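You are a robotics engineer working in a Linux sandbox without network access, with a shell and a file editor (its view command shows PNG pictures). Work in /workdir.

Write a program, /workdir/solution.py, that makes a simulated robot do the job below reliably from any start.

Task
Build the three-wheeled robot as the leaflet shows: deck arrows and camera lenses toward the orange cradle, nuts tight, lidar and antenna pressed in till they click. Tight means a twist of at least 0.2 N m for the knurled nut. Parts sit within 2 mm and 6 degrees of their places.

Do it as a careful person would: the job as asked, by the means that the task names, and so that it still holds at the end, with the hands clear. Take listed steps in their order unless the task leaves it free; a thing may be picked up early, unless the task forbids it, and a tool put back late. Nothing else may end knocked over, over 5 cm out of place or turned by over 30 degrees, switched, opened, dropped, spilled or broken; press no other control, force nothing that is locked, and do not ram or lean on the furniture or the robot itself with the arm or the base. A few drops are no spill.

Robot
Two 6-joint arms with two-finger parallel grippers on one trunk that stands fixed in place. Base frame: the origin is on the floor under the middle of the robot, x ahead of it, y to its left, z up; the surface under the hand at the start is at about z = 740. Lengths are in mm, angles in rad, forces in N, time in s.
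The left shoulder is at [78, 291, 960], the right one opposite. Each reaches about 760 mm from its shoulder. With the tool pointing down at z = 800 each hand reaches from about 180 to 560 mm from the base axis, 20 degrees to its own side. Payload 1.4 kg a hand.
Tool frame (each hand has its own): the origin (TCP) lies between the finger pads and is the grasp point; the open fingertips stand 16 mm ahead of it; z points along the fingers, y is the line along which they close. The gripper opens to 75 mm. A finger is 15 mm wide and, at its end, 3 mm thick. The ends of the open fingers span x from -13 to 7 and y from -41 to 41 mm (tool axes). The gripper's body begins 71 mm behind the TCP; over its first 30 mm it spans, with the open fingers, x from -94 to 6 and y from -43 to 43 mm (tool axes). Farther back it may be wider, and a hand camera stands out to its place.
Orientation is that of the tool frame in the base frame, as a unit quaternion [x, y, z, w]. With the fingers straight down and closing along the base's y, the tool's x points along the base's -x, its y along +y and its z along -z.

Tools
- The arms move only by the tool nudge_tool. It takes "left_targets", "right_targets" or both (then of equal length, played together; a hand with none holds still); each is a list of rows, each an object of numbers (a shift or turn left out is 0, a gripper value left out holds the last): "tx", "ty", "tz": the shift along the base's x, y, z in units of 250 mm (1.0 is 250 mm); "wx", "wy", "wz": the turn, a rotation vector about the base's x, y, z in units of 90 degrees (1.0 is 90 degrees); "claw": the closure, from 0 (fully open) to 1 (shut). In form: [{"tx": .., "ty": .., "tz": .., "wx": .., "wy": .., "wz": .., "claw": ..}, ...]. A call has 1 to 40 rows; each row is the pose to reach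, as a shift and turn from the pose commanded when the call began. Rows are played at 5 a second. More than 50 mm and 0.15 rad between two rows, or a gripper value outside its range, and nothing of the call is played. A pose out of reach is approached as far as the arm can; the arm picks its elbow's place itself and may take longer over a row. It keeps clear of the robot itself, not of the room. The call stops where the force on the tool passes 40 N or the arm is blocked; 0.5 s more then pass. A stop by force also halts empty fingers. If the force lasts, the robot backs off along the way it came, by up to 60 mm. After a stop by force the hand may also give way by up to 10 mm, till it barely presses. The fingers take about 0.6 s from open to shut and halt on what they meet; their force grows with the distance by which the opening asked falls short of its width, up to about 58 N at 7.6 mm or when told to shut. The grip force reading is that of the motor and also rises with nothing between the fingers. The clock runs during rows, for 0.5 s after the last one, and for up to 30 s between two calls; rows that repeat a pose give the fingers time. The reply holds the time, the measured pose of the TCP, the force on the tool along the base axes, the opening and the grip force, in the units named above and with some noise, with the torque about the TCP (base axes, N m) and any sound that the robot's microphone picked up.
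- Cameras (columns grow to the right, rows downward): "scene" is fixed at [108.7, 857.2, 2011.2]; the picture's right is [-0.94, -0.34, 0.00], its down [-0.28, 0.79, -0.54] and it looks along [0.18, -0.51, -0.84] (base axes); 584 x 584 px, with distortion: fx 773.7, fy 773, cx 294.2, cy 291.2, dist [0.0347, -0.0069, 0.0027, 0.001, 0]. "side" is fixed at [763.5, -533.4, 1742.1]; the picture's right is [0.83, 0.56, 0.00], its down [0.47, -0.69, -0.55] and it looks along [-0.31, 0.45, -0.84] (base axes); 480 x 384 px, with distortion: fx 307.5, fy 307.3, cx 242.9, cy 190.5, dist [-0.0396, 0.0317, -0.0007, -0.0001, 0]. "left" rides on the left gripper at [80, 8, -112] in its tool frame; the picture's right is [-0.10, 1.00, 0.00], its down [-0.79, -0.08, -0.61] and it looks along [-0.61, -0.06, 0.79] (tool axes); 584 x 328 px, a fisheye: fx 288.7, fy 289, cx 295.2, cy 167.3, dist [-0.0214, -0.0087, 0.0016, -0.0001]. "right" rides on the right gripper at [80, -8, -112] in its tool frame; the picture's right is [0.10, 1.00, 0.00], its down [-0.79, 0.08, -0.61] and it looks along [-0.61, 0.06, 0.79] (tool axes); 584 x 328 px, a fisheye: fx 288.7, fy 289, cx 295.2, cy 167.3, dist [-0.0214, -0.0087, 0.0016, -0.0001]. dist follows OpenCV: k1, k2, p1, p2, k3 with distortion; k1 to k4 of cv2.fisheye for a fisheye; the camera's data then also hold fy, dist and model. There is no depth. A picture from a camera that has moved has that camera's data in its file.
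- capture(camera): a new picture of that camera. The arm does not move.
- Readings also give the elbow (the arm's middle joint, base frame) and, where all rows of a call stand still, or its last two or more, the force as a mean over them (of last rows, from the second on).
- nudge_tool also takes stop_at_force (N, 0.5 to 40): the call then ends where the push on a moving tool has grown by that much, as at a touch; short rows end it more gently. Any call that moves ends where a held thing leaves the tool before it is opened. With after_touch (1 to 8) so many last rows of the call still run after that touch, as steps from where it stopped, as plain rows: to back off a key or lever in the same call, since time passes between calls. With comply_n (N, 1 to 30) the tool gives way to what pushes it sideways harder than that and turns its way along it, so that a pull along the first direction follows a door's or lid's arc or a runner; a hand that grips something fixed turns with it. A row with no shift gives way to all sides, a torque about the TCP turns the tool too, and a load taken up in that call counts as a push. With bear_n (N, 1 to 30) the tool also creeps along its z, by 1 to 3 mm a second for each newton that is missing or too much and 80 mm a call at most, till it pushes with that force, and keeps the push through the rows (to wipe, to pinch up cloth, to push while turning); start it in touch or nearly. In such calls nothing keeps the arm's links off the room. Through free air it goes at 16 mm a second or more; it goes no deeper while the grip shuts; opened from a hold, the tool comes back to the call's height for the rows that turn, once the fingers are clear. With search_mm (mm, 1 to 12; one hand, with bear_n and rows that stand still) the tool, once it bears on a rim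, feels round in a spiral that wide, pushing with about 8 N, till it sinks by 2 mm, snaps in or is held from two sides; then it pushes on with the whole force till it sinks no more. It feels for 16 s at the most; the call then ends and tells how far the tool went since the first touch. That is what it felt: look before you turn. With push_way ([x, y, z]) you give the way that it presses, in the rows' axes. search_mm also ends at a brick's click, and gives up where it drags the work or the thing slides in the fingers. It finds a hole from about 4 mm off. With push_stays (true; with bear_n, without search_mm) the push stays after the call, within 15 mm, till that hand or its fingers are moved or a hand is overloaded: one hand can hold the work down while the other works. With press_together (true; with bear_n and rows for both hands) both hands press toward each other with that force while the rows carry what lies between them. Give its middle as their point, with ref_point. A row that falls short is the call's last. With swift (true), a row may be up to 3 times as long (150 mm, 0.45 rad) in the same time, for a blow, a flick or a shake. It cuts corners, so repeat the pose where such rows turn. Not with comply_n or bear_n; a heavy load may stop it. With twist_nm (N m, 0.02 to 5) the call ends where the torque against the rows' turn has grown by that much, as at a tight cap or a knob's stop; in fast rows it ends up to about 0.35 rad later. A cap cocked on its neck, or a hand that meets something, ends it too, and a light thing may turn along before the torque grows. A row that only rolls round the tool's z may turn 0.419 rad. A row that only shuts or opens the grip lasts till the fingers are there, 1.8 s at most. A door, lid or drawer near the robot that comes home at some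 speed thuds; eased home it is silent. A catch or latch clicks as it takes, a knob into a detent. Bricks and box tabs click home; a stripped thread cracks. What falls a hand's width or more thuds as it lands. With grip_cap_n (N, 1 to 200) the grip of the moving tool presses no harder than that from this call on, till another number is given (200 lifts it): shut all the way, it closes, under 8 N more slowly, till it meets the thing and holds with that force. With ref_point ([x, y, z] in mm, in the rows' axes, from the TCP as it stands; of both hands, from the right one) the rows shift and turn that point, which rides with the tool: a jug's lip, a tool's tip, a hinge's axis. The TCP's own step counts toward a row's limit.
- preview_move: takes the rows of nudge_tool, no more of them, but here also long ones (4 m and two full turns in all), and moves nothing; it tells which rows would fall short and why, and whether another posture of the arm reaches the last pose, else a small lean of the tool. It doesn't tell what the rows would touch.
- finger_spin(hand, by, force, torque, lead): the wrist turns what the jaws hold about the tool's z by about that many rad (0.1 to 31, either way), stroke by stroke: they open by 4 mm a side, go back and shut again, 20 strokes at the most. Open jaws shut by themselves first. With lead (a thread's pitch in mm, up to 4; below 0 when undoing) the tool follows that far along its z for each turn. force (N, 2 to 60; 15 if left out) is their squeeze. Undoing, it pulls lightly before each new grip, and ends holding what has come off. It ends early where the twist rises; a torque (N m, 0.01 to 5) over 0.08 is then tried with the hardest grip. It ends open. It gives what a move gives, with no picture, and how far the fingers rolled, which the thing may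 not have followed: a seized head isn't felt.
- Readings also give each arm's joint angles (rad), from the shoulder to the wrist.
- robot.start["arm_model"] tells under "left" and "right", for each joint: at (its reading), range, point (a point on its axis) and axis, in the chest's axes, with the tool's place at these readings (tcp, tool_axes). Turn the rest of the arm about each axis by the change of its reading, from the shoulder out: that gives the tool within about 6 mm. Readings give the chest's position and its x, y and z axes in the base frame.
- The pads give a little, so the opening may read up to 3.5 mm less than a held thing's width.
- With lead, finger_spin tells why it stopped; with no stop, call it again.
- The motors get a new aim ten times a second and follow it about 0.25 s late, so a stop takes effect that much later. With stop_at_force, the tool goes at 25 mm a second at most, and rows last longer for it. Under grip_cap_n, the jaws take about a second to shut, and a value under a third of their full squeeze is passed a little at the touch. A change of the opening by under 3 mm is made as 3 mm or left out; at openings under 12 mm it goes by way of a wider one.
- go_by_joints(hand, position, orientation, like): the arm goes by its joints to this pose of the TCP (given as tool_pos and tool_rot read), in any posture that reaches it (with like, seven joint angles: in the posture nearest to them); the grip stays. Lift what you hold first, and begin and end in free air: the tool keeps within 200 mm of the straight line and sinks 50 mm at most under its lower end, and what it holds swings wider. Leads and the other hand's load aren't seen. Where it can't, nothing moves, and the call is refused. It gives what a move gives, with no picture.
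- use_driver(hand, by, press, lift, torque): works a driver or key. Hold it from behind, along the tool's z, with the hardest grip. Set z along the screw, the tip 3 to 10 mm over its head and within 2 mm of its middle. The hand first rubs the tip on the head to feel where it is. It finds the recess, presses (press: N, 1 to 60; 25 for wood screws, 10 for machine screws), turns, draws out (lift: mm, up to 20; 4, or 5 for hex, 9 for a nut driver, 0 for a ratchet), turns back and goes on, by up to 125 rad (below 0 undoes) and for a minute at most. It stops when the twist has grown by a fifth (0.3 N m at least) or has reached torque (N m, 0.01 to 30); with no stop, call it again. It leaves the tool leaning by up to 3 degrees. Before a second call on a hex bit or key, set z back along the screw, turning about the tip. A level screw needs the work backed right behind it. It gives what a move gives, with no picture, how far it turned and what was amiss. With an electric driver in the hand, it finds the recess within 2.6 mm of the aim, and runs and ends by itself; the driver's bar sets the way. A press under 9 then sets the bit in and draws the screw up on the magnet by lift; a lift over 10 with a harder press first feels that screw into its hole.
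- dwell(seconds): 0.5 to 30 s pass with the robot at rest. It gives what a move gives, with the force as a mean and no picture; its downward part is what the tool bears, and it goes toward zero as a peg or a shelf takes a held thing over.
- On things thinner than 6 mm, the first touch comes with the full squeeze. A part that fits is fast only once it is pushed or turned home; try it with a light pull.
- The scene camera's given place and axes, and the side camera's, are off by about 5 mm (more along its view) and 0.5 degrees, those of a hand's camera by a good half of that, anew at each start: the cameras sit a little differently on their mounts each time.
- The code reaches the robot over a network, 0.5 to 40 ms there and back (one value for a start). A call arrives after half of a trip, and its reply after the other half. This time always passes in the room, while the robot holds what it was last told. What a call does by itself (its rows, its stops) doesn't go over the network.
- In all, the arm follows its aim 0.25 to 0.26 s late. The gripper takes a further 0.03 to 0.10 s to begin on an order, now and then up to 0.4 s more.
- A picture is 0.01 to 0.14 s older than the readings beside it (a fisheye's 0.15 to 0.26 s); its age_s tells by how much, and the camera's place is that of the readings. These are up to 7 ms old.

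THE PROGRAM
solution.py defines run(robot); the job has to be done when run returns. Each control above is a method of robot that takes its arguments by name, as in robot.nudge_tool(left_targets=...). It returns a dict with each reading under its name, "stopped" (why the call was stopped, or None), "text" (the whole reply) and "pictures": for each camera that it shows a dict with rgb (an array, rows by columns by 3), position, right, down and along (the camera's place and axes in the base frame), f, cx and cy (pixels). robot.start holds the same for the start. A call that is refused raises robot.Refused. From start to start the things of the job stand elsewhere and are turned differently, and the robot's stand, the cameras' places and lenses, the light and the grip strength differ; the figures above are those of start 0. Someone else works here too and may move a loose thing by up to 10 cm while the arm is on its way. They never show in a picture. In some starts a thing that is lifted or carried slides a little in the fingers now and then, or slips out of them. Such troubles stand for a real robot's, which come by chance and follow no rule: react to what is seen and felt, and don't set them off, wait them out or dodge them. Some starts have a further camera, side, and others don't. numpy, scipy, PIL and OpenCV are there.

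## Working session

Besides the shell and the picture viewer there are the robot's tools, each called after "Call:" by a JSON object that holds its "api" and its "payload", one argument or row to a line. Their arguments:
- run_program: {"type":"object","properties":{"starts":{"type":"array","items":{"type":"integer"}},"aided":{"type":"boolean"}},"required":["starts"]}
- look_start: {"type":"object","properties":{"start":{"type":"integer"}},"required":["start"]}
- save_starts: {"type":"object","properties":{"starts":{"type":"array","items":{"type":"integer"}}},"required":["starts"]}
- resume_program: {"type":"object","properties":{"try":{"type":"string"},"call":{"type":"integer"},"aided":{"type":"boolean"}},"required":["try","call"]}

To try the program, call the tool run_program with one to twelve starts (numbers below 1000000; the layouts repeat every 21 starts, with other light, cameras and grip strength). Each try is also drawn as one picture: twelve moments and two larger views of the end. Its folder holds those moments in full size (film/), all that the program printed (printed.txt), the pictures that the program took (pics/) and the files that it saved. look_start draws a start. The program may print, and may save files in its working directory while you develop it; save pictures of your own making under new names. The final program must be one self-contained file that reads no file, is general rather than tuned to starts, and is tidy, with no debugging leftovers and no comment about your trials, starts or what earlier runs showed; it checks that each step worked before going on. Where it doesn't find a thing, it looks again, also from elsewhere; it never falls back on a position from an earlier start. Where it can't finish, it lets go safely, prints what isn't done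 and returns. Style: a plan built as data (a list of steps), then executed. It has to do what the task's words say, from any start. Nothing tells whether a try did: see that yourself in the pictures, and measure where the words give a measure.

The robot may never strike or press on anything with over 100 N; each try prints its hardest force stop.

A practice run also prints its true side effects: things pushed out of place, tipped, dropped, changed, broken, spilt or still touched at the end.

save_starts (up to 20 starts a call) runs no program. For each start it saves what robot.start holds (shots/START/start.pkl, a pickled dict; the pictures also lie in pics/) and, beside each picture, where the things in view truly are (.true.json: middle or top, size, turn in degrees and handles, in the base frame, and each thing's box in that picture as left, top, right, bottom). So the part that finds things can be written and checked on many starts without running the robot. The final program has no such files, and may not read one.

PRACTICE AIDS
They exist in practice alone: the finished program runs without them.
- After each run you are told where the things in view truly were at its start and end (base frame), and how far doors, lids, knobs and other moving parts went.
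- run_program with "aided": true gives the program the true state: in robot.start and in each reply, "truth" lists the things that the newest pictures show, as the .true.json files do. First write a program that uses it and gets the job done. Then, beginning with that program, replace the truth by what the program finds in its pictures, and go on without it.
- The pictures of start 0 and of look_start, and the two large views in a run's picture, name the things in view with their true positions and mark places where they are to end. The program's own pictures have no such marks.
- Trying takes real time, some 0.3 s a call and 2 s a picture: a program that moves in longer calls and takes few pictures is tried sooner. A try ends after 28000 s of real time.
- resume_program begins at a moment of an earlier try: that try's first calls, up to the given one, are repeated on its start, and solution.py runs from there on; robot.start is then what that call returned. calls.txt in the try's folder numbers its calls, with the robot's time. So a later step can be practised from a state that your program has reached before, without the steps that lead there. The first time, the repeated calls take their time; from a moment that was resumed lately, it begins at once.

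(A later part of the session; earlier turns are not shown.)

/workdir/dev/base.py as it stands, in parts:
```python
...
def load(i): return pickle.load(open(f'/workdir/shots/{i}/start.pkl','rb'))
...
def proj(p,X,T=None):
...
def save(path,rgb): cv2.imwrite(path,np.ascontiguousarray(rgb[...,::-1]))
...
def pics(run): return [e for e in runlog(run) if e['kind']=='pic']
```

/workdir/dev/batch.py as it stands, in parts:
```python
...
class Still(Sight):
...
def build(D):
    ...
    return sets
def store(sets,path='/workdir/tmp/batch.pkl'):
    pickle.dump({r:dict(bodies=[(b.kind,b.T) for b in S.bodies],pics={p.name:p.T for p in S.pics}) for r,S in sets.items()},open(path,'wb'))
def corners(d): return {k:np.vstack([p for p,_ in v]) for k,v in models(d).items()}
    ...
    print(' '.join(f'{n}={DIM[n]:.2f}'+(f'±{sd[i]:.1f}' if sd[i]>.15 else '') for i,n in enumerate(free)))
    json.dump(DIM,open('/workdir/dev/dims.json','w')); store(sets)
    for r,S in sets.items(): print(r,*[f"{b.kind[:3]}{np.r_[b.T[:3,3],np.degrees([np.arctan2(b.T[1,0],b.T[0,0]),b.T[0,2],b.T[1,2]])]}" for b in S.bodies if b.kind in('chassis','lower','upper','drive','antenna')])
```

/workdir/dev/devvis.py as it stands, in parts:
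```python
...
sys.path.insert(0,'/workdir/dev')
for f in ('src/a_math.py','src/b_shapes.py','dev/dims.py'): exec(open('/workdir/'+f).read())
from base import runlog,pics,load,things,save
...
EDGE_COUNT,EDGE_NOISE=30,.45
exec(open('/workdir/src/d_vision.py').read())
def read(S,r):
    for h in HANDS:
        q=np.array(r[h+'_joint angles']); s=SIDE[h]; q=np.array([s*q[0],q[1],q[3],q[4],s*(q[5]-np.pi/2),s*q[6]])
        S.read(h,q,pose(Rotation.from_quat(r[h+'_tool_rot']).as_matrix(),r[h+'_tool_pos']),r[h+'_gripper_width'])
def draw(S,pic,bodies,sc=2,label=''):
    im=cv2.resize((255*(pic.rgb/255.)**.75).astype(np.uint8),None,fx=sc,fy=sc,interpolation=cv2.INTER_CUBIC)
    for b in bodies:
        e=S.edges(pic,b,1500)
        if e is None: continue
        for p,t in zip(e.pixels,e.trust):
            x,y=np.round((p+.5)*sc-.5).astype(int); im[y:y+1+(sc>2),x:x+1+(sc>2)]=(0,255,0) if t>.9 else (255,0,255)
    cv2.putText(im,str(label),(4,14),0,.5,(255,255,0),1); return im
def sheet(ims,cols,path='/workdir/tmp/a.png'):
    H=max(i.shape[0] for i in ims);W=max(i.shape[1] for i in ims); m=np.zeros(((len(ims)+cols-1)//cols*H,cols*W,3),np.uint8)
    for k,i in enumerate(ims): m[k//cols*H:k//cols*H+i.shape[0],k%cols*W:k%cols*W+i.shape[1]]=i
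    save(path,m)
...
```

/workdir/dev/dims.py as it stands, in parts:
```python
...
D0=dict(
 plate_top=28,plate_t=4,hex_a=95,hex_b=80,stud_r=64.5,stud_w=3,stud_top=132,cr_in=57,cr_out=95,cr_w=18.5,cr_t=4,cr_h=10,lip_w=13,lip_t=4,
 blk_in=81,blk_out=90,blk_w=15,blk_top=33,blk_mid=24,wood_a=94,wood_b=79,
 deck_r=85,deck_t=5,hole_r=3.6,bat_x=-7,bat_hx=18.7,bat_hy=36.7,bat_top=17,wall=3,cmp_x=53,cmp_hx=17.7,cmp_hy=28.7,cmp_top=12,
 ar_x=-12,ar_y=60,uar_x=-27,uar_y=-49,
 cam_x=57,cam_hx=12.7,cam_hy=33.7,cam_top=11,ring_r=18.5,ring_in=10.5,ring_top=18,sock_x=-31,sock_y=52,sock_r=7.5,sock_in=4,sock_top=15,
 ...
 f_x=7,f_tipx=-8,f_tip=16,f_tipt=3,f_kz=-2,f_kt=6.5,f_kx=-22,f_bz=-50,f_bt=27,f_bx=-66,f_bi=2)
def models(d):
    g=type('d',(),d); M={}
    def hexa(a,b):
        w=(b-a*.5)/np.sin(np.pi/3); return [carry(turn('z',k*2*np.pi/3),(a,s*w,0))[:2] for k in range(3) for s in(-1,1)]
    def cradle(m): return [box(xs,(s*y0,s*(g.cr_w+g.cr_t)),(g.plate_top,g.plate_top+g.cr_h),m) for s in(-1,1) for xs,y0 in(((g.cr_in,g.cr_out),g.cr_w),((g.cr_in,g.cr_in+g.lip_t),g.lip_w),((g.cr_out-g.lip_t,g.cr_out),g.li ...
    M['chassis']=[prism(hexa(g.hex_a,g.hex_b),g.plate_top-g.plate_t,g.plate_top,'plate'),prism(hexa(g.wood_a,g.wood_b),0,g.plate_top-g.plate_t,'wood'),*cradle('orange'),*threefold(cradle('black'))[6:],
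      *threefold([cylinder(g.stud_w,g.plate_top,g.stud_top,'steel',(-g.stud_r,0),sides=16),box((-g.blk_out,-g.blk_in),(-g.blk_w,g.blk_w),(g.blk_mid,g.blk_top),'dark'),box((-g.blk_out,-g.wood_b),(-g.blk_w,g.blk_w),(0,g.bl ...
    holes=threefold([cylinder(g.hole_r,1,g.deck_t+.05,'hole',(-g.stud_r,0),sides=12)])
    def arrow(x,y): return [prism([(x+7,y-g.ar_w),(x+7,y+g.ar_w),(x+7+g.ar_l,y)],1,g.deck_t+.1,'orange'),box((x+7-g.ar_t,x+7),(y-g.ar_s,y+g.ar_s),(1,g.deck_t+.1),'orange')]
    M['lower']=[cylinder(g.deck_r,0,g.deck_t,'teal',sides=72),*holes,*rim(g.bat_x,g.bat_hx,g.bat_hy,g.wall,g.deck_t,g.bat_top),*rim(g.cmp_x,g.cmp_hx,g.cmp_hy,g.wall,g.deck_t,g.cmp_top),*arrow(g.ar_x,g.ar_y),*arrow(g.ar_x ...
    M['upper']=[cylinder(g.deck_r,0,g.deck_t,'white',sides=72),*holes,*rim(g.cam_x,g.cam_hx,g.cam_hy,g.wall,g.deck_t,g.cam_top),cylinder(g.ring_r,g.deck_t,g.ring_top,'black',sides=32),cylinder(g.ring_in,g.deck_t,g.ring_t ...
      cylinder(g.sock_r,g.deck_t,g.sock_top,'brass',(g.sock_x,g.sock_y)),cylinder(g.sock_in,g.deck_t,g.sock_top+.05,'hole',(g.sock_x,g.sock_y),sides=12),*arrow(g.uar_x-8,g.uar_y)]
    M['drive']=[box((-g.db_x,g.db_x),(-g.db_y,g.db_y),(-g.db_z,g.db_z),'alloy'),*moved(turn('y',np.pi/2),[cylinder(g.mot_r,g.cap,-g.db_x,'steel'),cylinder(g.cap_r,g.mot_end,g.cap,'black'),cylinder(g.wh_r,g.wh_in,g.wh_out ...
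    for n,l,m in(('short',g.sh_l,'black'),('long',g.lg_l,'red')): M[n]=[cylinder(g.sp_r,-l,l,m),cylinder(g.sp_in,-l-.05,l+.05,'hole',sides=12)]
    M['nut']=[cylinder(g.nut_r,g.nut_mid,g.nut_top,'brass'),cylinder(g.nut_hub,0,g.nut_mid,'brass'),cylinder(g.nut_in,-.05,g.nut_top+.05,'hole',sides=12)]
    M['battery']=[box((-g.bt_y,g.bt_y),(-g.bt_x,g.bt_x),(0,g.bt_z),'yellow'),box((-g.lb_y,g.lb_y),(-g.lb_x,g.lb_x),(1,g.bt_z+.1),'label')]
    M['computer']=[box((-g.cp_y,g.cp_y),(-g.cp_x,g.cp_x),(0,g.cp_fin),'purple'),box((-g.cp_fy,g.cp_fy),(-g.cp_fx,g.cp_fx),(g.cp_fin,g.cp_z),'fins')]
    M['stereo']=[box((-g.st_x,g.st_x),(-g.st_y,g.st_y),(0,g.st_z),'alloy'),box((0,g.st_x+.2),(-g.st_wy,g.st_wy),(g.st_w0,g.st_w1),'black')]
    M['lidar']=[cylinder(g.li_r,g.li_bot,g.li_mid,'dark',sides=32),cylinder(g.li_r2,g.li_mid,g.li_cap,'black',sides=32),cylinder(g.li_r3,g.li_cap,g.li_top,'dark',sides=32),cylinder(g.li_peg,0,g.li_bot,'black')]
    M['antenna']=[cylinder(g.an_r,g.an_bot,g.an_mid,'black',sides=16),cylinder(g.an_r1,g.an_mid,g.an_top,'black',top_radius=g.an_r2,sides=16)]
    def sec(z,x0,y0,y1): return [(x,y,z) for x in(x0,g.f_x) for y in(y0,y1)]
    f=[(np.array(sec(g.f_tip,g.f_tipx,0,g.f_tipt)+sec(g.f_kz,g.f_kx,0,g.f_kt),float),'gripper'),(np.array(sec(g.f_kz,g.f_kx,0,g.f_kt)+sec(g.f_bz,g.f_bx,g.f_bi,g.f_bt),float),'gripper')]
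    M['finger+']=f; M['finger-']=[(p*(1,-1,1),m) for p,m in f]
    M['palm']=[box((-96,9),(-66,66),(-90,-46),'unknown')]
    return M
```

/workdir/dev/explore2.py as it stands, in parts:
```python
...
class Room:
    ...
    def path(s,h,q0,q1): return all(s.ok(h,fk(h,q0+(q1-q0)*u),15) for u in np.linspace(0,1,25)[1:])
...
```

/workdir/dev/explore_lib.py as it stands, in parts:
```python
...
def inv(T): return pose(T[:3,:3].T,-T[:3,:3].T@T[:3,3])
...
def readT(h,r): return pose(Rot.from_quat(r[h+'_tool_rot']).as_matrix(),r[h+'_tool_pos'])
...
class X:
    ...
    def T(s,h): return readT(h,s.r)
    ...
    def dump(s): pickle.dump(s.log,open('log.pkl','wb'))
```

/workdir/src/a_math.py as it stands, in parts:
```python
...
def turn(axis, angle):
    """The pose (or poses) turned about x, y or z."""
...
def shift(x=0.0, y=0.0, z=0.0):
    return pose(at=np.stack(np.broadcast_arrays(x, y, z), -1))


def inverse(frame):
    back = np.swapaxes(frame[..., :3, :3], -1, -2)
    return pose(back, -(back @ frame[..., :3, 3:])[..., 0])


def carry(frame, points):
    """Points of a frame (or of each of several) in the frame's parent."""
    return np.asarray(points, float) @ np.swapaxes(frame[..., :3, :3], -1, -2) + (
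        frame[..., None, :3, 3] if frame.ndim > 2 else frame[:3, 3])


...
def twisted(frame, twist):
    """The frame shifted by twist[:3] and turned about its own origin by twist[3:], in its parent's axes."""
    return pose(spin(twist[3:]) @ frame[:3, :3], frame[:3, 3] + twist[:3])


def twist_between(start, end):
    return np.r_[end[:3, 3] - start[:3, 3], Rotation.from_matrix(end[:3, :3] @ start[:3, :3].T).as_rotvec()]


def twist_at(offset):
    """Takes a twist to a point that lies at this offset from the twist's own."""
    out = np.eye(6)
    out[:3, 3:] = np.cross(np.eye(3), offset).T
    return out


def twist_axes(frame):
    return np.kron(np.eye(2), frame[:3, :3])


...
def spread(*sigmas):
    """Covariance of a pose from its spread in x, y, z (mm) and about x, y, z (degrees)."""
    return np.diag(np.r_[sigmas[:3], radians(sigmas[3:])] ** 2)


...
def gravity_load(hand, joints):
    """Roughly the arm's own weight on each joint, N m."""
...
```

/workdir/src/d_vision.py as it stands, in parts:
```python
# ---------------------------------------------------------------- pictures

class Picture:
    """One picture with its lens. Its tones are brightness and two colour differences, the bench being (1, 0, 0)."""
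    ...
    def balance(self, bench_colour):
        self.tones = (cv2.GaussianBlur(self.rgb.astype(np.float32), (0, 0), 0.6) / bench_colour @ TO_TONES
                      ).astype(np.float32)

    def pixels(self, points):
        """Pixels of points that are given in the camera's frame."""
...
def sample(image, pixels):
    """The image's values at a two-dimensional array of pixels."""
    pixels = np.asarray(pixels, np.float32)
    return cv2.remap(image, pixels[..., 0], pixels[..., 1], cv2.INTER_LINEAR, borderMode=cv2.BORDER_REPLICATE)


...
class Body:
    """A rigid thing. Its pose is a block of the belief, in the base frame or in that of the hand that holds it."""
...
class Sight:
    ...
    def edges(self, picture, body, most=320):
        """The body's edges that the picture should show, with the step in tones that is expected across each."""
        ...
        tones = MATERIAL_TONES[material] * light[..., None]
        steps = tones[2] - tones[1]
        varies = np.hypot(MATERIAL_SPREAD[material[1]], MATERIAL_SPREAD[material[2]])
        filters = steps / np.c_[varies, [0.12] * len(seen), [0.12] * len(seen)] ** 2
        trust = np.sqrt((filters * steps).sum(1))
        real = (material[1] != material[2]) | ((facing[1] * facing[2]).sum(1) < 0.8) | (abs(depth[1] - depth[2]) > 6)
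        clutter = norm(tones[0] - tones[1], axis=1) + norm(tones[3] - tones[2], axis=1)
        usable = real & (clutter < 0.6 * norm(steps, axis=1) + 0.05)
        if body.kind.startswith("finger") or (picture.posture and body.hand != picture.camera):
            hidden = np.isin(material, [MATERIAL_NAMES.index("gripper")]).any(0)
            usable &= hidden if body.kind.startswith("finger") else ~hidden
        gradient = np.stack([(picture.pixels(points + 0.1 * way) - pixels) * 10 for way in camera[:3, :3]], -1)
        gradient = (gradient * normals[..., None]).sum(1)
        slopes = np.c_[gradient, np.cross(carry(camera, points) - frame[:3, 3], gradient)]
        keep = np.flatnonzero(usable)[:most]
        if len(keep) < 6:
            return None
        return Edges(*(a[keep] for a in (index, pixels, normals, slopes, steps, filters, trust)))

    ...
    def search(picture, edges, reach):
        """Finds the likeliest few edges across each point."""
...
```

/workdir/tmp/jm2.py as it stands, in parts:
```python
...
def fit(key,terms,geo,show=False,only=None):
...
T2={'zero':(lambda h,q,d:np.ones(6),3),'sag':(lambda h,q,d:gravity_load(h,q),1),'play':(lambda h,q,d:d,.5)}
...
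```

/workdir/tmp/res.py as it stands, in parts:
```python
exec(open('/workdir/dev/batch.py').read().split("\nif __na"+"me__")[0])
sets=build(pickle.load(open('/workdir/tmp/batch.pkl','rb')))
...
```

```bash
cd /workdir; cat > tmp/jm3.py <<'E'
exec(open('/workdir/tmp/jm2.py').read().split('\nif __na')[0])
geo=[(8,1)]+[(.001,.001)]*5
import io,contextlib
T0={'zero':(lambda h,q,d:np.ones(6),3)}
for k in list(D)[:2]:
    fit(k,T2,geo,only='007')
    buf=io.StringIO()
    with contextlib.redirect_stdout(buf): fit(k,T0,geo,True)
    rows=[l for l in buf.getvalue().split('\n') if l[:2]=='00']
    L=[(gravity_load(k[1],l[0]),l,r) for l,r in zip(D[k],rows)]
    for g,l,r in sorted(L,key=lambda t:t[0][3]): print(l[4],g[2:5],l[3].astype(int),r.split('] [')[2])
E
python tmp/jm3.py
```

```text
('38', 'left') mad mm [0.9  0.9  1.05] deg [0.14 0.31 0.16] mount [ 1.58 -0.07 -4.55] [-0.51  0.23  0.05]
     zero [ 0.38  0.44  0.56 -2.32  2.16 -2.8 ] ± [0.95 0.3  0.47 0.18 0.07 0.29]
     sag [ 0.    0.02 -0.09  0.72  1.53 -0.03] ± [1.   0.02 0.11 0.11 0.28 0.99]
     play [-0.11  0.09  0.08 -0.25 -0.08 -0.23] ± [0.02 0.03 0.04 0.06 0.05 0.04]
     geo 0 [-10.55   4.19  -0.27] [ 0.19 -0.93  0.04]
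008:8 [ 3.16 -0.8  -0.21] [0 0 0 0 0 0] -0.09 -0.09  0.32 -1.43 -0.09 -0.4 
008:13 [ 3.37 -0.78 -0.2 ] [0 0 0 0 0 0] -0.09 -0.04  0.05 -0.25 -0.03  0.03
008:10 [ 3.57 -0.63  0.16] [0 0 0 0 0 0] -0.14 -0.29  0.21 -0.23  0.02  0.22
008:12 [ 3.78 -0.53 -0.03] [0 0 0 0 0 0] -0.07 -0.16  0.13 -0.19 -0.06  0.05
008:11 [ 3.32 -0.51  0.27] [0 0 0 0 0 0] -0.1  -0.22  0.18 -0.79  0.38  0.17
008:6 [ 3.36 -0.44  0.08] [0 0 0 0 0 0] -0.26 -0.1  -0.07  0.16  0.09 -0.08
008:5 [ 4.14 -0.37  0.13] [0 0 0 0 0 0]  0.19 -0.13  0.11 -0.43  0.43 -0.16
007:16 [ 4.14 -0.37 -0.22] [-1  1 -1 -1  1 -1]  0.15 -0.19  0.4  -0.79 -0.54 -0.02
007:15 [ 4.19 -0.36 -0.06] [ 1  1  1 -1  1  1] -0.11 -0.27  0.27 -0.07 -0.25 -0.07
007:9 [ 4.02 -0.35 -0.33] [ 1  1  1 -1  1  1] -0.13 -0.25  0.34 -0.22 -0.28 -0.36
007:22 [ 4.18 -0.28  0.21] [ 1  1  1 -1  1 -1] -0.17  0.19 -0.41  1.05  0.02 -0.04
007:10 [ 4.32 -0.26 -0.27] [-1  1  1 -1 -1  1]  0.19 -0.18  0.07  0.46 -0.07 -0.1 
007:3 [ 4.41 -0.23 -0.01] [0 0 0 0 0 0]  0.14 -0.4   0.15 -0.42 -0.03  0.02
007:5 [ 4.42 -0.21 -0.07] [-1  1 -1 -1  1 -1]  0.13 -0.63  1.1  -0.94 -0.32  0.23
008:17 [ 4.35 -0.2   0.33] [0 0 0 0 0 0] -0.04 -0.43  0.86 -1.37  0.32  0.84
007:19 [ 3.8  -0.18 -0.24] [ 1 -1  1 -1  1  1] -0.09  0.06 -0.11 -0.26 -0.12 -0.32
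007:11 [ 4.15 -0.18 -0.28] [-1  1  1 -1  1  1]  0.13 -0.19  0.    0.56 -0.24 -0.16
008:20 [ 4.44 -0.12 -0.34] [0 0 0 0 0 0]  0.04 -0.01  0.14  0.32  0.    0.25
008:19 [ 4.45 -0.12  0.19] [0 0 0 0 0 0]  0.2   0.85 -1.48  1.49  0.41  0.08
007:18 [ 4.3  -0.1  -0.03] [-1  1 -1  1 -1  1]  0.23 -0.31  0.39 -0.77  0.11 -0.35
008:7 [ 3.81 -0.03 -0.21] [0 0 0 0 0 0] -0.34 -0.26  0.1   0.7  -0.07 -0.48
007:7 [ 4.24 -0.02  0.3 ] [-1 -1  1 -1 -1 -1]  0.13  0.33 -0.44  0.06  0.3   0.25
007:6 [4.51 0.06 0.03] [-1 -1  1 -1 -1 -1]  0.1   0.16 -0.23  0.17  0.08  0.27
007:17 [ 4.35  0.24 -0.05] [-1 -1  1 -1 -1  1]  0.05 -0.11  0.18 -0.32 -0.02 -0.34
007:23 [4.   0.25 0.03] [ 1 -1  1 -1  1  1]  0.2   0.3  -0.53  0.43 -0.07 -0.6 
007:24 [3.84 0.53 0.05] [-1 -1  1 -1 -1 -1]  0.02  0.08 -0.28  0.53  0.04 -0.03
007:8 [3.65 0.57 0.25] [ 1  1  1 -1 -1  1]  0.18  0.17 -0.34  1.33  0.08  0.06
007:14 [4.08 0.62 0.29] [-1  1 -1  1 -1 -1]  0.24  0.09 -0.35 -0.09  0.78  0.65
007:20 [ 3.79  0.67 -0.13] [-1 -1  1 -1 -1 -1]  0.16  0.09 -0.05 -0.24  0.04  0.14
007:21 [3.69 0.67 0.2 ] [-1  1  1 -1 -1 -1]  0.04  0.14 -0.35  1.29 -0.01 -0.01
007:12 [ 3.88  0.93 -0.17] [ 1  1  1 -1  1 -1] -0.36  0.27  0.    0.14 -0.49 -0.52
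007:13 [ 4.62  0.96 -0.03] [-1 -1 -1  1 -1 -1]  0.02  0.07 -0.01 -0.52  0.17  0.26
008:18 [ 4.22  1.06 -0.02] [0 0 0 0 0 0] -0.3   0.09 -1.11  3.12 -0.36  0.16
('38', 'right') mad mm [0.44 0.43 0.51] deg [0.23 0.23 0.24] mount [-0.16 -2.61 -2.76] [-0.32 -0.12 -0.2 ]
     zero [ 0.32 -0.12  0.57  2.77  1.08 -2.5 ] ± [0.95 0.29 0.34 0.16 0.07 0.3 ]
     sag [-0.    0.07  0.    0.54  0.77  0.41] ± [1.   0.02 0.08 0.12 0.29 0.99]
     play [-0.17 -0.09  0.07 -0.46 -0.19 -0.21] ± [0.03 0.03 0.07 0.05 0.06 0.04]
     geo 0 [10.07  2.62 -3.83] [-0.05 -1.13  0.04]
008:30 [ 2.71 -0.61  0.32] [0 0 0 0 0 0]  0.08  0.16 -0.19 -0.02  0.17 -0.17
008:26 [ 3.54 -0.57 -0.23] [0 0 0 0 0 0]  0.19 -0.06 -0.13 -0.03 -0.07  0.05
008:37 [ 3.53 -0.42  0.15] [0 0 0 0 0 0] -0.2   0.14 -0.37 -0.22  0.19 -0.01
008:21 [ 4.24 -0.37 -0.1 ] [0 0 0 0 0 0] -0.03 -0.56  0.53 -0.58 -0.35 -0.1 
008:29 [ 3.7  -0.25 -0.1 ] [0 0 0 0 0 0] -0.04 -0.16  0.14 -0.22 -0.18  0.38
007:4 [ 4.39 -0.25 -0.01] [0 0 0 0 0 0] -0.12 -0.79  0.7  -1.28 -0.13 -0.05
007:34 [ 4.21 -0.21 -0.11] [ 1  1  1 -1  1 -1] -0.34  0.04 -0.44  0.34 -0.42 -0.12
007:35 [ 3.92 -0.15 -0.29] [-1  1  1 -1  1  1]  0.15  0.07 -0.25 -0.37 -0.42 -0.12
007:48 [ 4.45 -0.12  0.18] [-1 -1  1 -1 -1 -1]  0.08  0.11 -0.12  0.73  0.28 -0.09
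007:33 [ 4.04 -0.12  0.26] [-1  1  1 -1 -1 -1]  0.07  0.02 -0.3   0.31  0.22 -0.21
007:44 [ 2.78 -0.05 -0.28] [-1 -1  1  1  1  1] -0.02  0.14 -0.01 -1.73 -0.28 -0.66
007:29 [ 4.19 -0.04 -0.04] [-1 -1  1  1  1  1]  0.17  0.1   0.14 -1.08  0.08 -0.37
008:25 [ 4.48 -0.04 -0.26] [0 0 0 0 0 0] -0.33 -0.21 -0.04  0.22 -0.26 -0.27
007:45 [ 4.38  0.04 -0.37] [-1  1  1 -1  1  1]  0.01  0.15 -0.17  0.28 -0.12 -0.33
007:40 [3.92 0.05 0.35] [-1  1  1 -1 -1  1]  0.03 -0.05  0.32 -0.42  0.11  0.13
008:24 [3.57 0.09 0.36] [0 0 0 0 0 0]  0.15  0.07 -0.32  0.74  0.26  0.13
008:32 [ 4.51  0.12 -0.27] [0 0 0 0 0 0] -0.23  0.03 -0.1   0.07 -0.3  -0.03
007:41 [ 2.94  0.14 -0.27] [ 1  1  1 -1  1  1] -0.36 -0.12 -0.02  0.85 -0.22 -0.36
007:28 [ 4.53  0.14 -0.01] [-1  1  1 -1  1  1]  0.04 -0.24  0.09 -0.12 -0.01 -0.09
008:36 [2.88 0.2  0.35] [0 0 0 0 0 0] -0.16 -0.04 -0.45  1.44  0.37 -0.16
008:27 [ 2.33  0.22 -0.36] [0 0 0 0 0 0] -0.48 -0.11 -0.05  0.42 -0.42 -0.63
007:47 [ 4.89  0.27 -0.16] [-1  1 -1  1 -1 -1]  0.16  0.14 -0.18 -0.73  0.19  0.39
007:46 [ 4.52  0.37 -0.28] [-1 -1  1 -1 -1 -1]  0.14  0.47 -0.46 -0.29 -0.15  0.38
008:35 [4.8  0.37 0.28] [0 0 0 0 0 0]  0.04 -0.17  0.76 -1.13 -0.14  0.1 
008:28 [4.12 0.49 0.  ] [0 0 0 0 0 0]  0.16 -0.01 -0.09  0.72  0.11  0.08
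008:31 [5.07 0.49 0.05] [0 0 0 0 0 0]  0.02 -0.25  0.41  0.05 -0.13 -0.07
007:30 [ 4.12  0.53 -0.22] [ 1  1  1 -1  1 -1] -0.22 -0.19 -0.03  0.06 -0.03 -0.18
008:38 [3.26 0.69 0.19] [0 0 0 0 0 0]  0.15  0.09 -0.2   0.57  0.28 -0.07
008:34 [4.88 0.7  0.15] [0 0 0 0 0 0]  0.03 -0.31  0.6  -0.11  0.16 -0.1 
007:49 [4.13 0.77 0.2 ] [-1  1  1 -1 -1  1]  0.15  0.06 -0.32  1.24  0.26 -0.19
008:33 [ 4.54  0.8  -0.22] [0 0 0 0 0 0]  0.2   0.38 -0.89 -0.05  0.39  0.11
008:22 [ 3.58  0.84 -0.15] [0 0 0 0 0 0]  0.06  0.15 -0.14  0.11 -0.28 -0.32
007:32 [3.28 0.9  0.15] [-1  1  1  1 -1 -1]  0.3   0.28 -0.22 -1.03  0.94  0.56
007:31 [ 3.47  0.99 -0.01] [-1 -1  1 -1 -1 -1]  0.14  0.46 -0.21 -0.54  0.54  0.37
008:23 [ 2.83  1.06 -0.12] [0 0 0 0 0 0] -0.02  0.07 -0.47  1.48 -0.32 -0.24
```

```bash
cd /workdir; python - <<'E'
import sys; sys.path.insert(0,'dev')
from base import *
def g(im,k=.55): return (255*(im/255.)**k).astype(np.uint8)
L=pics('006'); ims=[]
a=g(pics('007')[11]['pic']['rgb'][::-1,::-1][0:230,100:480]); ims.append(cv2.resize(a,None,fx=2.4,fy=2.4,interpolation=cv2.INTER_CUBIC))
a=g(L[4]['pic']['rgb'][::-1,::-1][0:230,100:480]); ims.append(cv2.resize(a,None,fx=2.4,fy=2.4,interpolation=cv2.INTER_CUBIC))
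from explore_lib import *
for n in (9,11,12,13):
    e=L[n-1]; T=readT('left',e['r']); c=proj(e['pic'],T[:3,3]+T[:3,:3]@[-20,0,-50]).astype(int)
    im=np.pad(e['pic']['rgb'],((200,200),(200,200),(0,0)))[c[1]+200-115:c[1]+200+115,c[0]+200-190:c[0]+200+190][::-1,::-1]; ims.append(cv2.resize(g(im),None,fx=2.4,fy=2.4,interpolation=cv2.INTER_CUBIC))
save('tmp/a.png',np.vstack([np.hstack(ims[i:i+2]) for i in(0,2,4)]))
E
```

```text
(no output)
```

View /workdir/tmp/a.png

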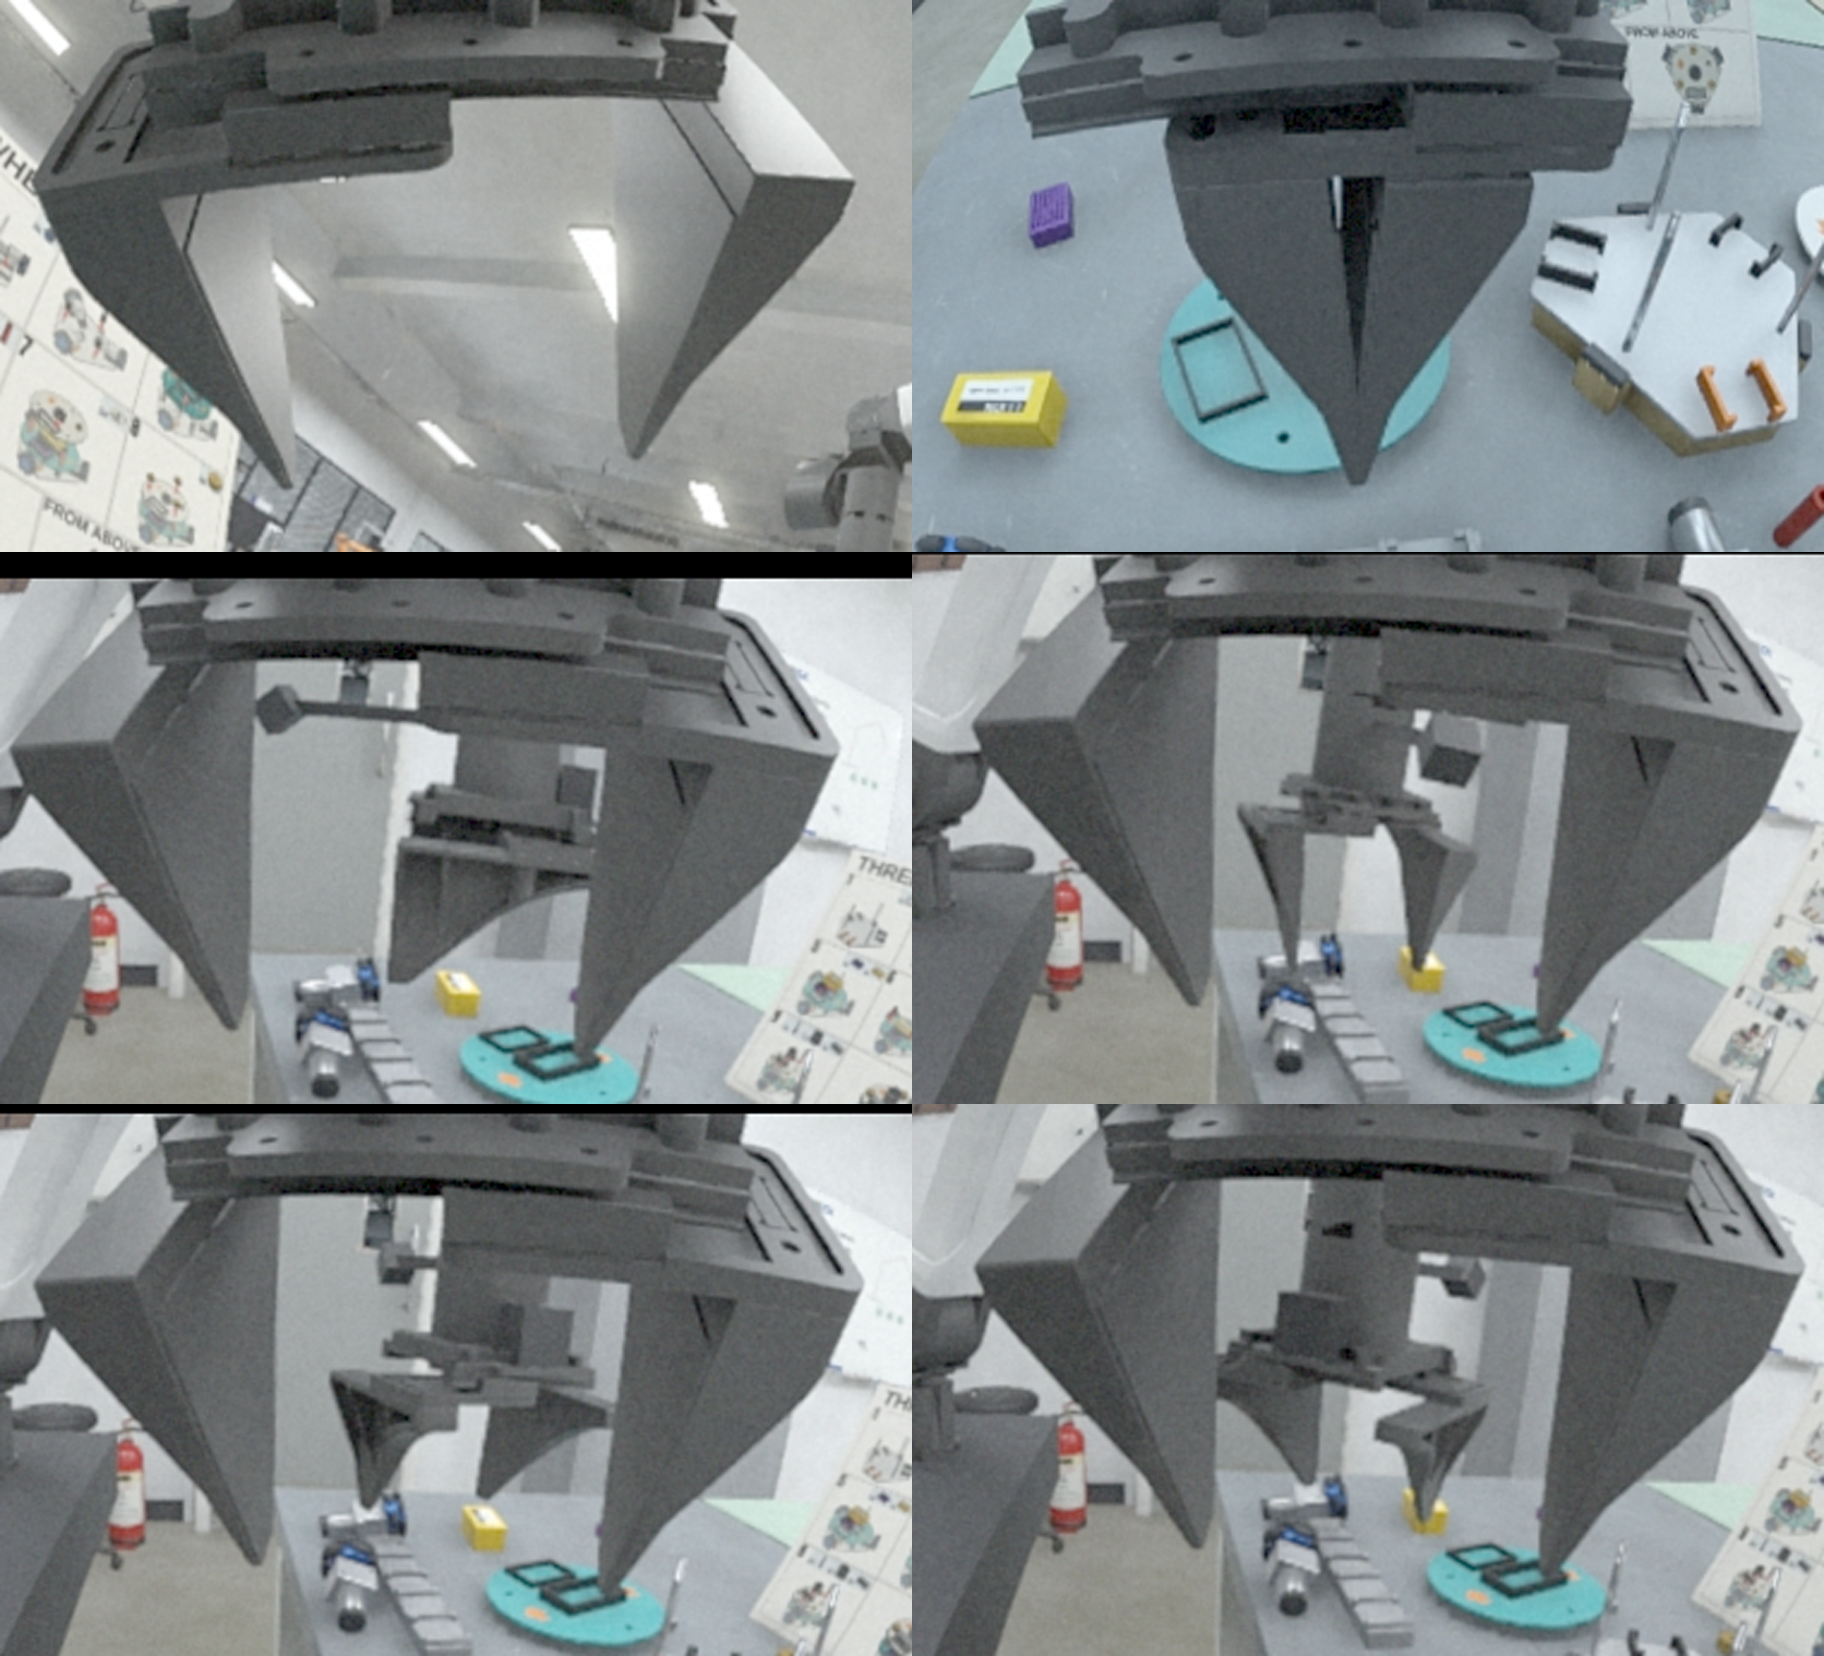

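```bash
cd /workdir; python - <<'E'
s=open('dev/dims.py').read()
a=s.index(" f_x=7,"); b=s.index("def models")
s=s[:a]+""" f_z0=16,f_z1=-2,f_z2=-22,f_z3=-40,f_x0=5,f_x1=7,f_x2=7,f_x3=7,f_b0=-8,f_b1=-22,f_b2=-40,f_b3=-60,f_t0=2.2,f_t1=7.5,f_t2=17,f_t3=25,f_i0=0,f_i1=0,f_i2=1,f_i3=2,f_u0=2,f_u1=3,f_u2=5,f_u3=7)
"""+s[b:]
a=s.index("    def sec("); b=s.index("    M['finger+']")
s=s[:a]+"""    def sec(k): z,x,b,t,i,u=(d[f'f_{c}{k}'] for c in 'zxbtiu'); return [(x,i,z),(x,t,z),(b,i,z),(b,u,z)]
    f=[(np.array(sec(k)+sec(k+1),float),'gripper') for k in range(3)]
"""+s[b:]
s=s.replace("box((-96,9),(-66,66),(-90,-46),'unknown')","box((-96,10),(-70,70),(-90,-38),'unknown')")
open('dev/dims.py','w').write(s)
import json; d=json.load(open('dev/dims.json')); json.dump({k:v for k,v in d.items() if k[:2]!='f_'},open('dev/dims.json','w'))
s=open('src/d_vision.py').read()
s=s.replace('''        if body.kind.startswith("finger") or (picture.posture and body.hand != picture.camera):
            hidden = np.isin(material, [MATERIAL_NAMES.index("gripper")]).any(0)
            usable &= hidden if body.kind.startswith("finger") else ~hidden
''','''        gripper = material == MATERIAL_NAMES.index("gripper")
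        usable &= gripper[1] != gripper[2] if body.kind.startswith("finger") else ~gripper.any(0)
''')
open('src/d_vision.py','w').write(s)
E
cat > dev/fingers.py <<'E'
exec(open('/workdir/dev/batch.py').read().split("\nif __na"+"me__")[0])
from explore_lib import readT
from base import camT
S=Still(); S.bench_area=np.array([[-1e4,-1e4],[1e4,1e4]]); obs=[]
def add(key,cam,pic,r,hand=None):
    p=Picture(cam,pic); p.balance(np.median(p.rgb[10:110,200:400].reshape(-1,3),0)+1.); hand=hand or cam
    obs.append((key,p,inverse(readT(hand,r))@p.read_pose,r[hand+'_gripper_width']))
for i in range(40):
    s=load(i)
    for h in HANDS: add((i,h),h,s['pictures'][h],s)
for n,e in enumerate(pics('006')):
    if n<8: add((9,e['cam']),e['cam'],e['pic'],e['r'])
for run,st in(('007',38),('005',12)):
    for e in pics(run)[4::2]:
        if e['cam'] in HANDS: add((st,e['cam']),e['cam'],e['pic'],e['r'])
keys=list(dict.fromkeys(o[0] for o in obs)); path='/workdir/tmp/mounts.pkl'
mount=pickle.load(open(path,'rb')) if os.path.exists(path) else {k:np.eye(4) for k in keys}
free=[n for n in D0 if n[:2]=='f_' and n not in('f_z0','f_z3','f_i0')]
def stage(o):
    key,p,rel,w=o; G=shift(z=1000)@turn('y',np.pi); S.bodies=[]
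    for k,y in(('finger+',w/2),('finger-',-w/2),('palm',0)): b=Body(k,SHAPES[k]); b.T=G@shift(y=y); S.bodies.append(b)
    p.T=G@rel@mount[key]; return G@rel
for width in map(float,sys.argv[1:]):
    SHAPES={k:Shape(v) for k,v in models(DIM).items() if k[:4] in('fing','palm')}; c0=corners(DIM); dC={k:[(corners({**DIM,n:DIM[n]+.01})[k]-c0[k])/.01 for n in free] for k in('finger+','finger-')}
    F=len(free); N=F+6*len(keys); H=np.zeros((N,N)); g=np.zeros(N); st=[]
    for o in obs:
        C=stage(o); p=o[1]; i=F+6*keys.index(o[0]); cols=[*range(F),*range(i,i+6)]
        for b in S.bodies[:2]:
            e=S.edges(p,b,400)
            if e is None: continue
            S.search(p,e,int(2+2*width)); f=e.scores/(1+(e.offsets/width)**2)**2; k=f.argmax(1)[:,None]; f,r=(np.take_along_axis(a,k,1)[:,0] for a in(f,e.offsets))
            w=f/.5**2*.3; sh=b.shape; gl=e.slopes[:,:3]@b.T[:3,:3]; u=sh.edge_part[e.index]; J=[]
            for dc in dC[b.kind]: a,c=dc[sh.edge_ends[e.index].T]; J.append(((a*(1-u)+c*u)*gl).sum(1))
            J=np.c_[np.array(J).T,-e.slopes@twist_at(b.T[:3,3]-p.T[:3,3])@twist_axes(C)]; H[np.ix_(cols,cols)]+=(J.T*w)@J; g[cols]+=(J.T*w)@r; st.append((f.mean(),np.sqrt(w@r**2/w.sum())))
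    W=np.linalg.inv(spread(2.5,2.5,2.5,.3,.3,.3))
    for j,k in enumerate(keys): s=slice(F+6*j,F+6*j+6); H[s,s]+=W; g[s]-=W@twist_between(np.eye(4),mount[k])
    for i,n in enumerate(free): H[i,i]+=1/1.5**2+1/4**2; g[i]+=(D0[n]-DIM[n])/4**2
    x=np.linalg.solve(H,g)
    for i,n in enumerate(free): DIM[n]=float(DIM[n]+x[i])
    for j,k in enumerate(keys): mount[k]=twisted(mount[k],x[F+6*j:F+6*j+6])
    print(width,np.mean(st,0),abs(x[:F]).max().round(2),end=' | ')
print(); print(' '.join(f'{n[2:]}={DIM[n]:.1f}' for n in free)); pickle.dump(mount,open(path,'wb')); json.dump(DIM,open('/workdir/dev/dims.json','w'))
for h in HANDS:
    M=np.array([twist_between(np.eye(4),mount[k]) for k in keys if k[1]==h])*np.r_[1,1,1,[57.3]*3]; print(h,M.mean(0),M.std(0))
for k in keys:
    if k[0] in(12,38): print(k,twist_between(np.eye(4),mount[k])*np.r_[1,1,1,[57.3]*3])
ims=[]
for o in [obs[i] for i in(8,51,82,84)]: stage(o); ims.append(draw(S,o[1],S.bodies[:2],3)[380:860,450:1350])
sheet(ims,2)
E
time python dev/fingers.py 8 8 6 4 3 2 2 1.5 1.2
```

```text
8.0 [0.52 3.89] 2.65 | 8.0 [0.72 2.46] 6.41 | 6.0 [0.79 1.27] 3.88 | 4.0 [0.79 0.82] 2.59 | 3.0 [0.78 0.64] 1.04 | 2.0 [0.74 0.52] 0.55 | 2.0 [0.75 0.51] 0.56 | 1.5 [0.71 0.45] 0.96 | 1.2 [0.68 0.42] 0.32 | 
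z1=-10.7 z2=-17.7 x0=6.6 x1=6.9 x2=7.5 x3=7.4 b0=-4.6 b1=-27.7 b2=-38.9 b3=-60.0 t0=2.7 t1=7.3 t2=9.3 t3=18.8 i1=0.2 i2=6.3 i3=2.0 u0=2.0 u1=3.0 u2=6.4 u3=7.0
left [ 0.19 -0.88  1.13  0.03  0.08  0.07] [1.73 1.51 3.62 0.1  0.1  0.15]
right [-0.25 -0.99  1.19  0.03  0.02 -0.04] [1.96 1.63 3.5  0.12 0.13 0.26]
(12, 'left') [ 0.4  -1.41 -3.85 -0.02  0.13 -0.14]
(12, 'right') [-0.93 -2.37  3.66  0.01  0.08 -0.06]
(38, 'left') [ 0.88 -0.87 -4.13 -0.24  0.2   0.18]
(38, 'right') [ 0.04 -2.41 -1.96  0.42  0.06 -0.8 ]
real	0m9.380s
user	0m8.746s
sys	0m0.593s
```

View /workdir/tmp/a.png

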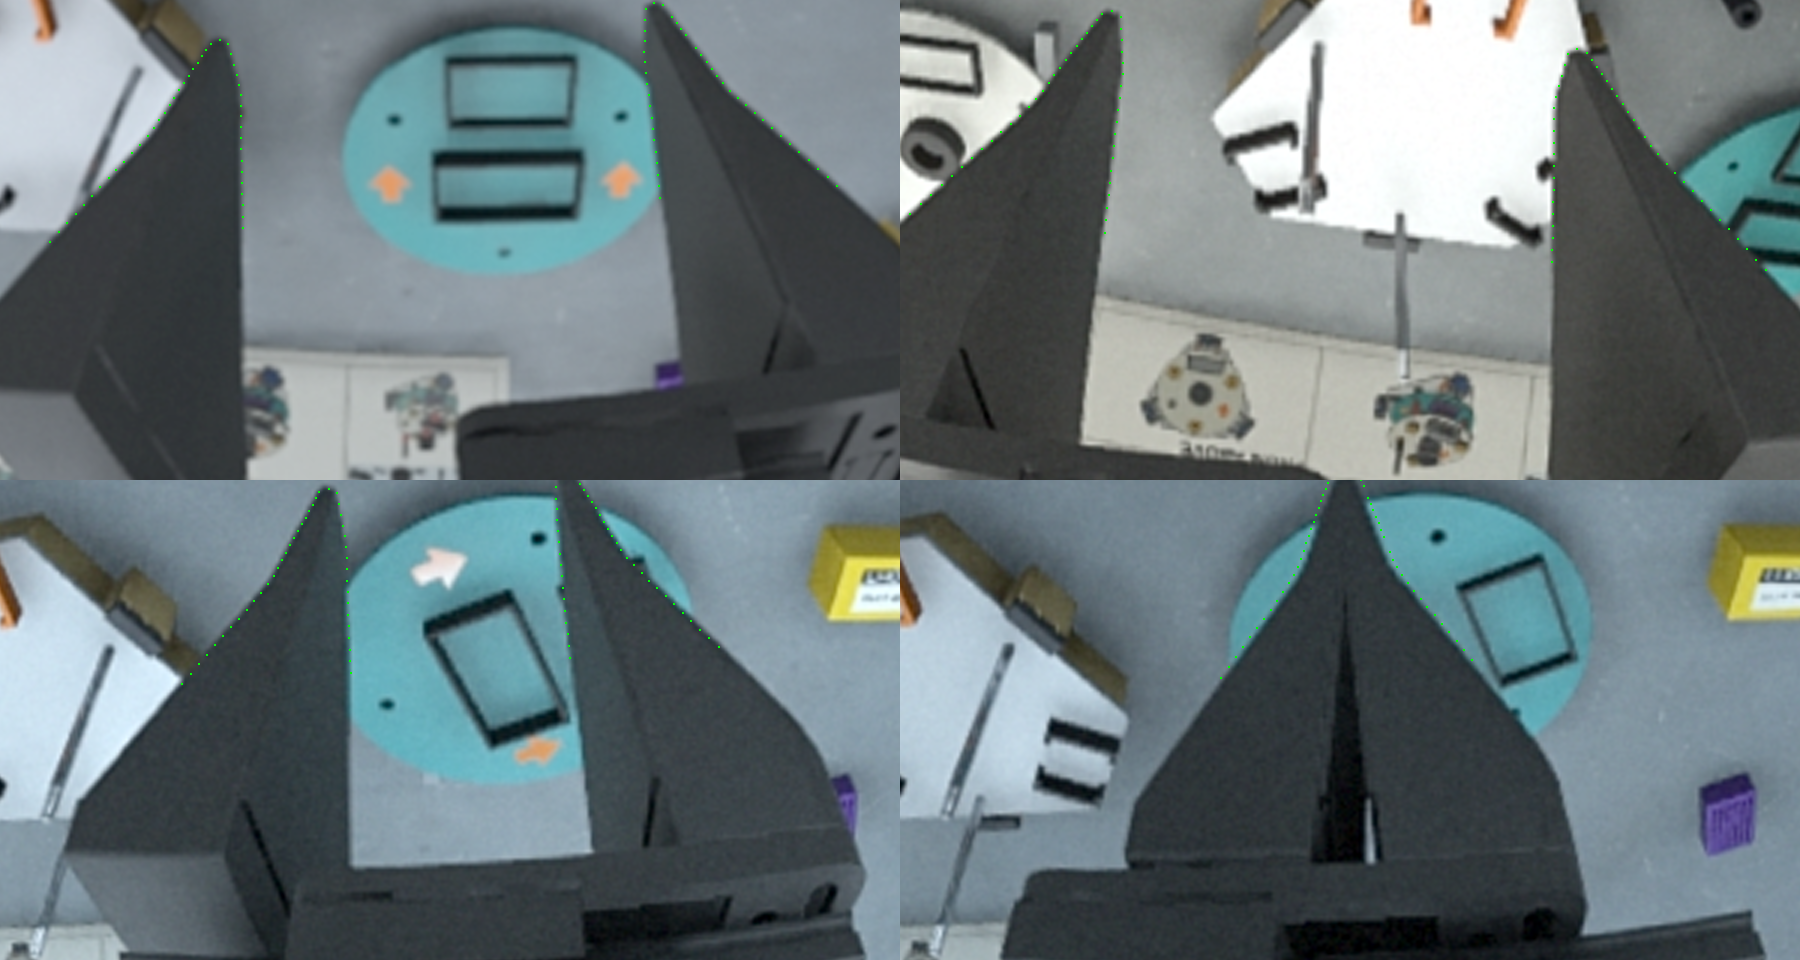

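```bash
cd /workdir; python - <<'E'
s=open('dev/dims.py').read()
a=s.index(" f_z0=16"); b=s.index("def models")
s=s[:a]+""" f_z0=16,f_z1=-11,f_z2=-40,f_x0=6.6,f_x1=7,f_x2=7.4,f_b0=-6,f_b1=-30,f_b2=-60,f_t0=2.7,f_t1=7.3,f_t2=19,f_i0=0,f_i1=0,f_i2=1.5,f_u0=2,f_u1=3,f_u2=7)
"""+s[b:]
s=s.replace("for k in range(3)]\n    M['finger+']","for k in range(2)]\n    M['finger+']")
open('dev/dims.py','w').write(s)
import json; d=json.load(open('dev/dims.json')); json.dump({k:v for k,v in d.items() if k[:2]!='f_'},open('dev/dims.json','w'))
s=open('dev/fingers.py').read().replace("('f_z0','f_z3','f_i0')","('f_z2','f_i0')").replace("spread(2.5,2.5,2.5,.3,.3,.3)","spread(1.8,1.8,3.5,.25,.25,.25)").replace("1/1.5**2+1/4**2","1/3**2+1/3**2").replace("/4**2","/3**2")
open('dev/fingers.py','w').write(s)
E
python dev/fingers.py 4 3 3 2 2 2 2 2 1.5 1.5 1.5 1.5 1.2 1.2 1.2 | tail -7
cat > tmp/tri.py <<'E'
exec(open('/workdir/dev/batch.py').read().split("\nif __na"+"me__")[0])
sets=build(pickle.load(open('/workdir/tmp/batch.pkl','rb')))
def ortho(name,z,x0,x1,y0,y1,s=2):
    S=sets[name[:3]]; p=[p for p in S.pics if p.name==name][0]; C=S.C
    X,Y=np.meshgrid(np.arange(x1,x0,-1/s),np.arange(y1,y0,-1/s),indexing='ij'); uv=p.pixels(carry(inverse(p.T),np.stack([X+C[0],Y+C[1],X*0+z+BENCH],-1)))
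    im=(255*(sample(p.rgb,uv)/255.)**.8).astype(np.uint8)
    for x in range(int(np.ceil(x0/20))*20,x1,20): im[int((x1-x)*s)-1,::4]=(255,0,0); cv2.putText(im,str(x),(0,int((x1-x)*s)),0,.4,(255,255,0))
    for y in range(int(np.ceil(y0/20))*20,y1,20): im[::4,int((y1-y)*s)-1]=(255,0,0); cv2.putText(im,str(y),(int((y1-y)*s)-12,10+10*(y%40>0)),0,.35,(255,255,0))
    cv2.putText(im,f'{name} z{z}',(40,40),0,.5,(0,255,255)); return im
E
cat > tmp/o5.py <<'E'
exec(open('/workdir/tmp/tri.py').read())
sheet([ortho('005:19',16,-190,-90,130,420),ortho('007:35',14,-20,130,-480,-300),ortho('007:4',6,-240,-140,-440,-150),ortho('005:34',14,-20,130,-480,-300),ortho('007:3',0,170,330,-260,260,1.2),ortho('005:47',6,-240,-140,-440,-150)],2)
E
python tmp/o5.py
```

```text
z0=14.3 z1=-12.4 x0=6.6 x1=6.6 x2=7.1 b0=-4.6 b1=-28.9 b2=-60.0 t0=2.7 t1=7.5 t2=18.4 i1=0.4 i2=2.1 u0=2.0 u1=3.0 u2=7.0
left [ 0.31  0.09 -0.18  0.    0.05  0.03] [1.71 1.48 3.65 0.08 0.11 0.14]
right [-0.25 -0.12  0.16 -0.01  0.03  0.03] [1.92 1.67 3.46 0.08 0.12 0.15]
(12, 'left') [ 0.63 -0.42 -4.99 -0.03  0.04 -0.21]
(12, 'right') [-0.97 -1.39  2.42 -0.    0.09 -0.01]
(38, 'left') [ 0.97  0.17 -5.39 -0.23  0.16  0.15]
(38, 'right') [ 0.09 -3.08 -1.87 -0.02  0.15 -0.15]
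```

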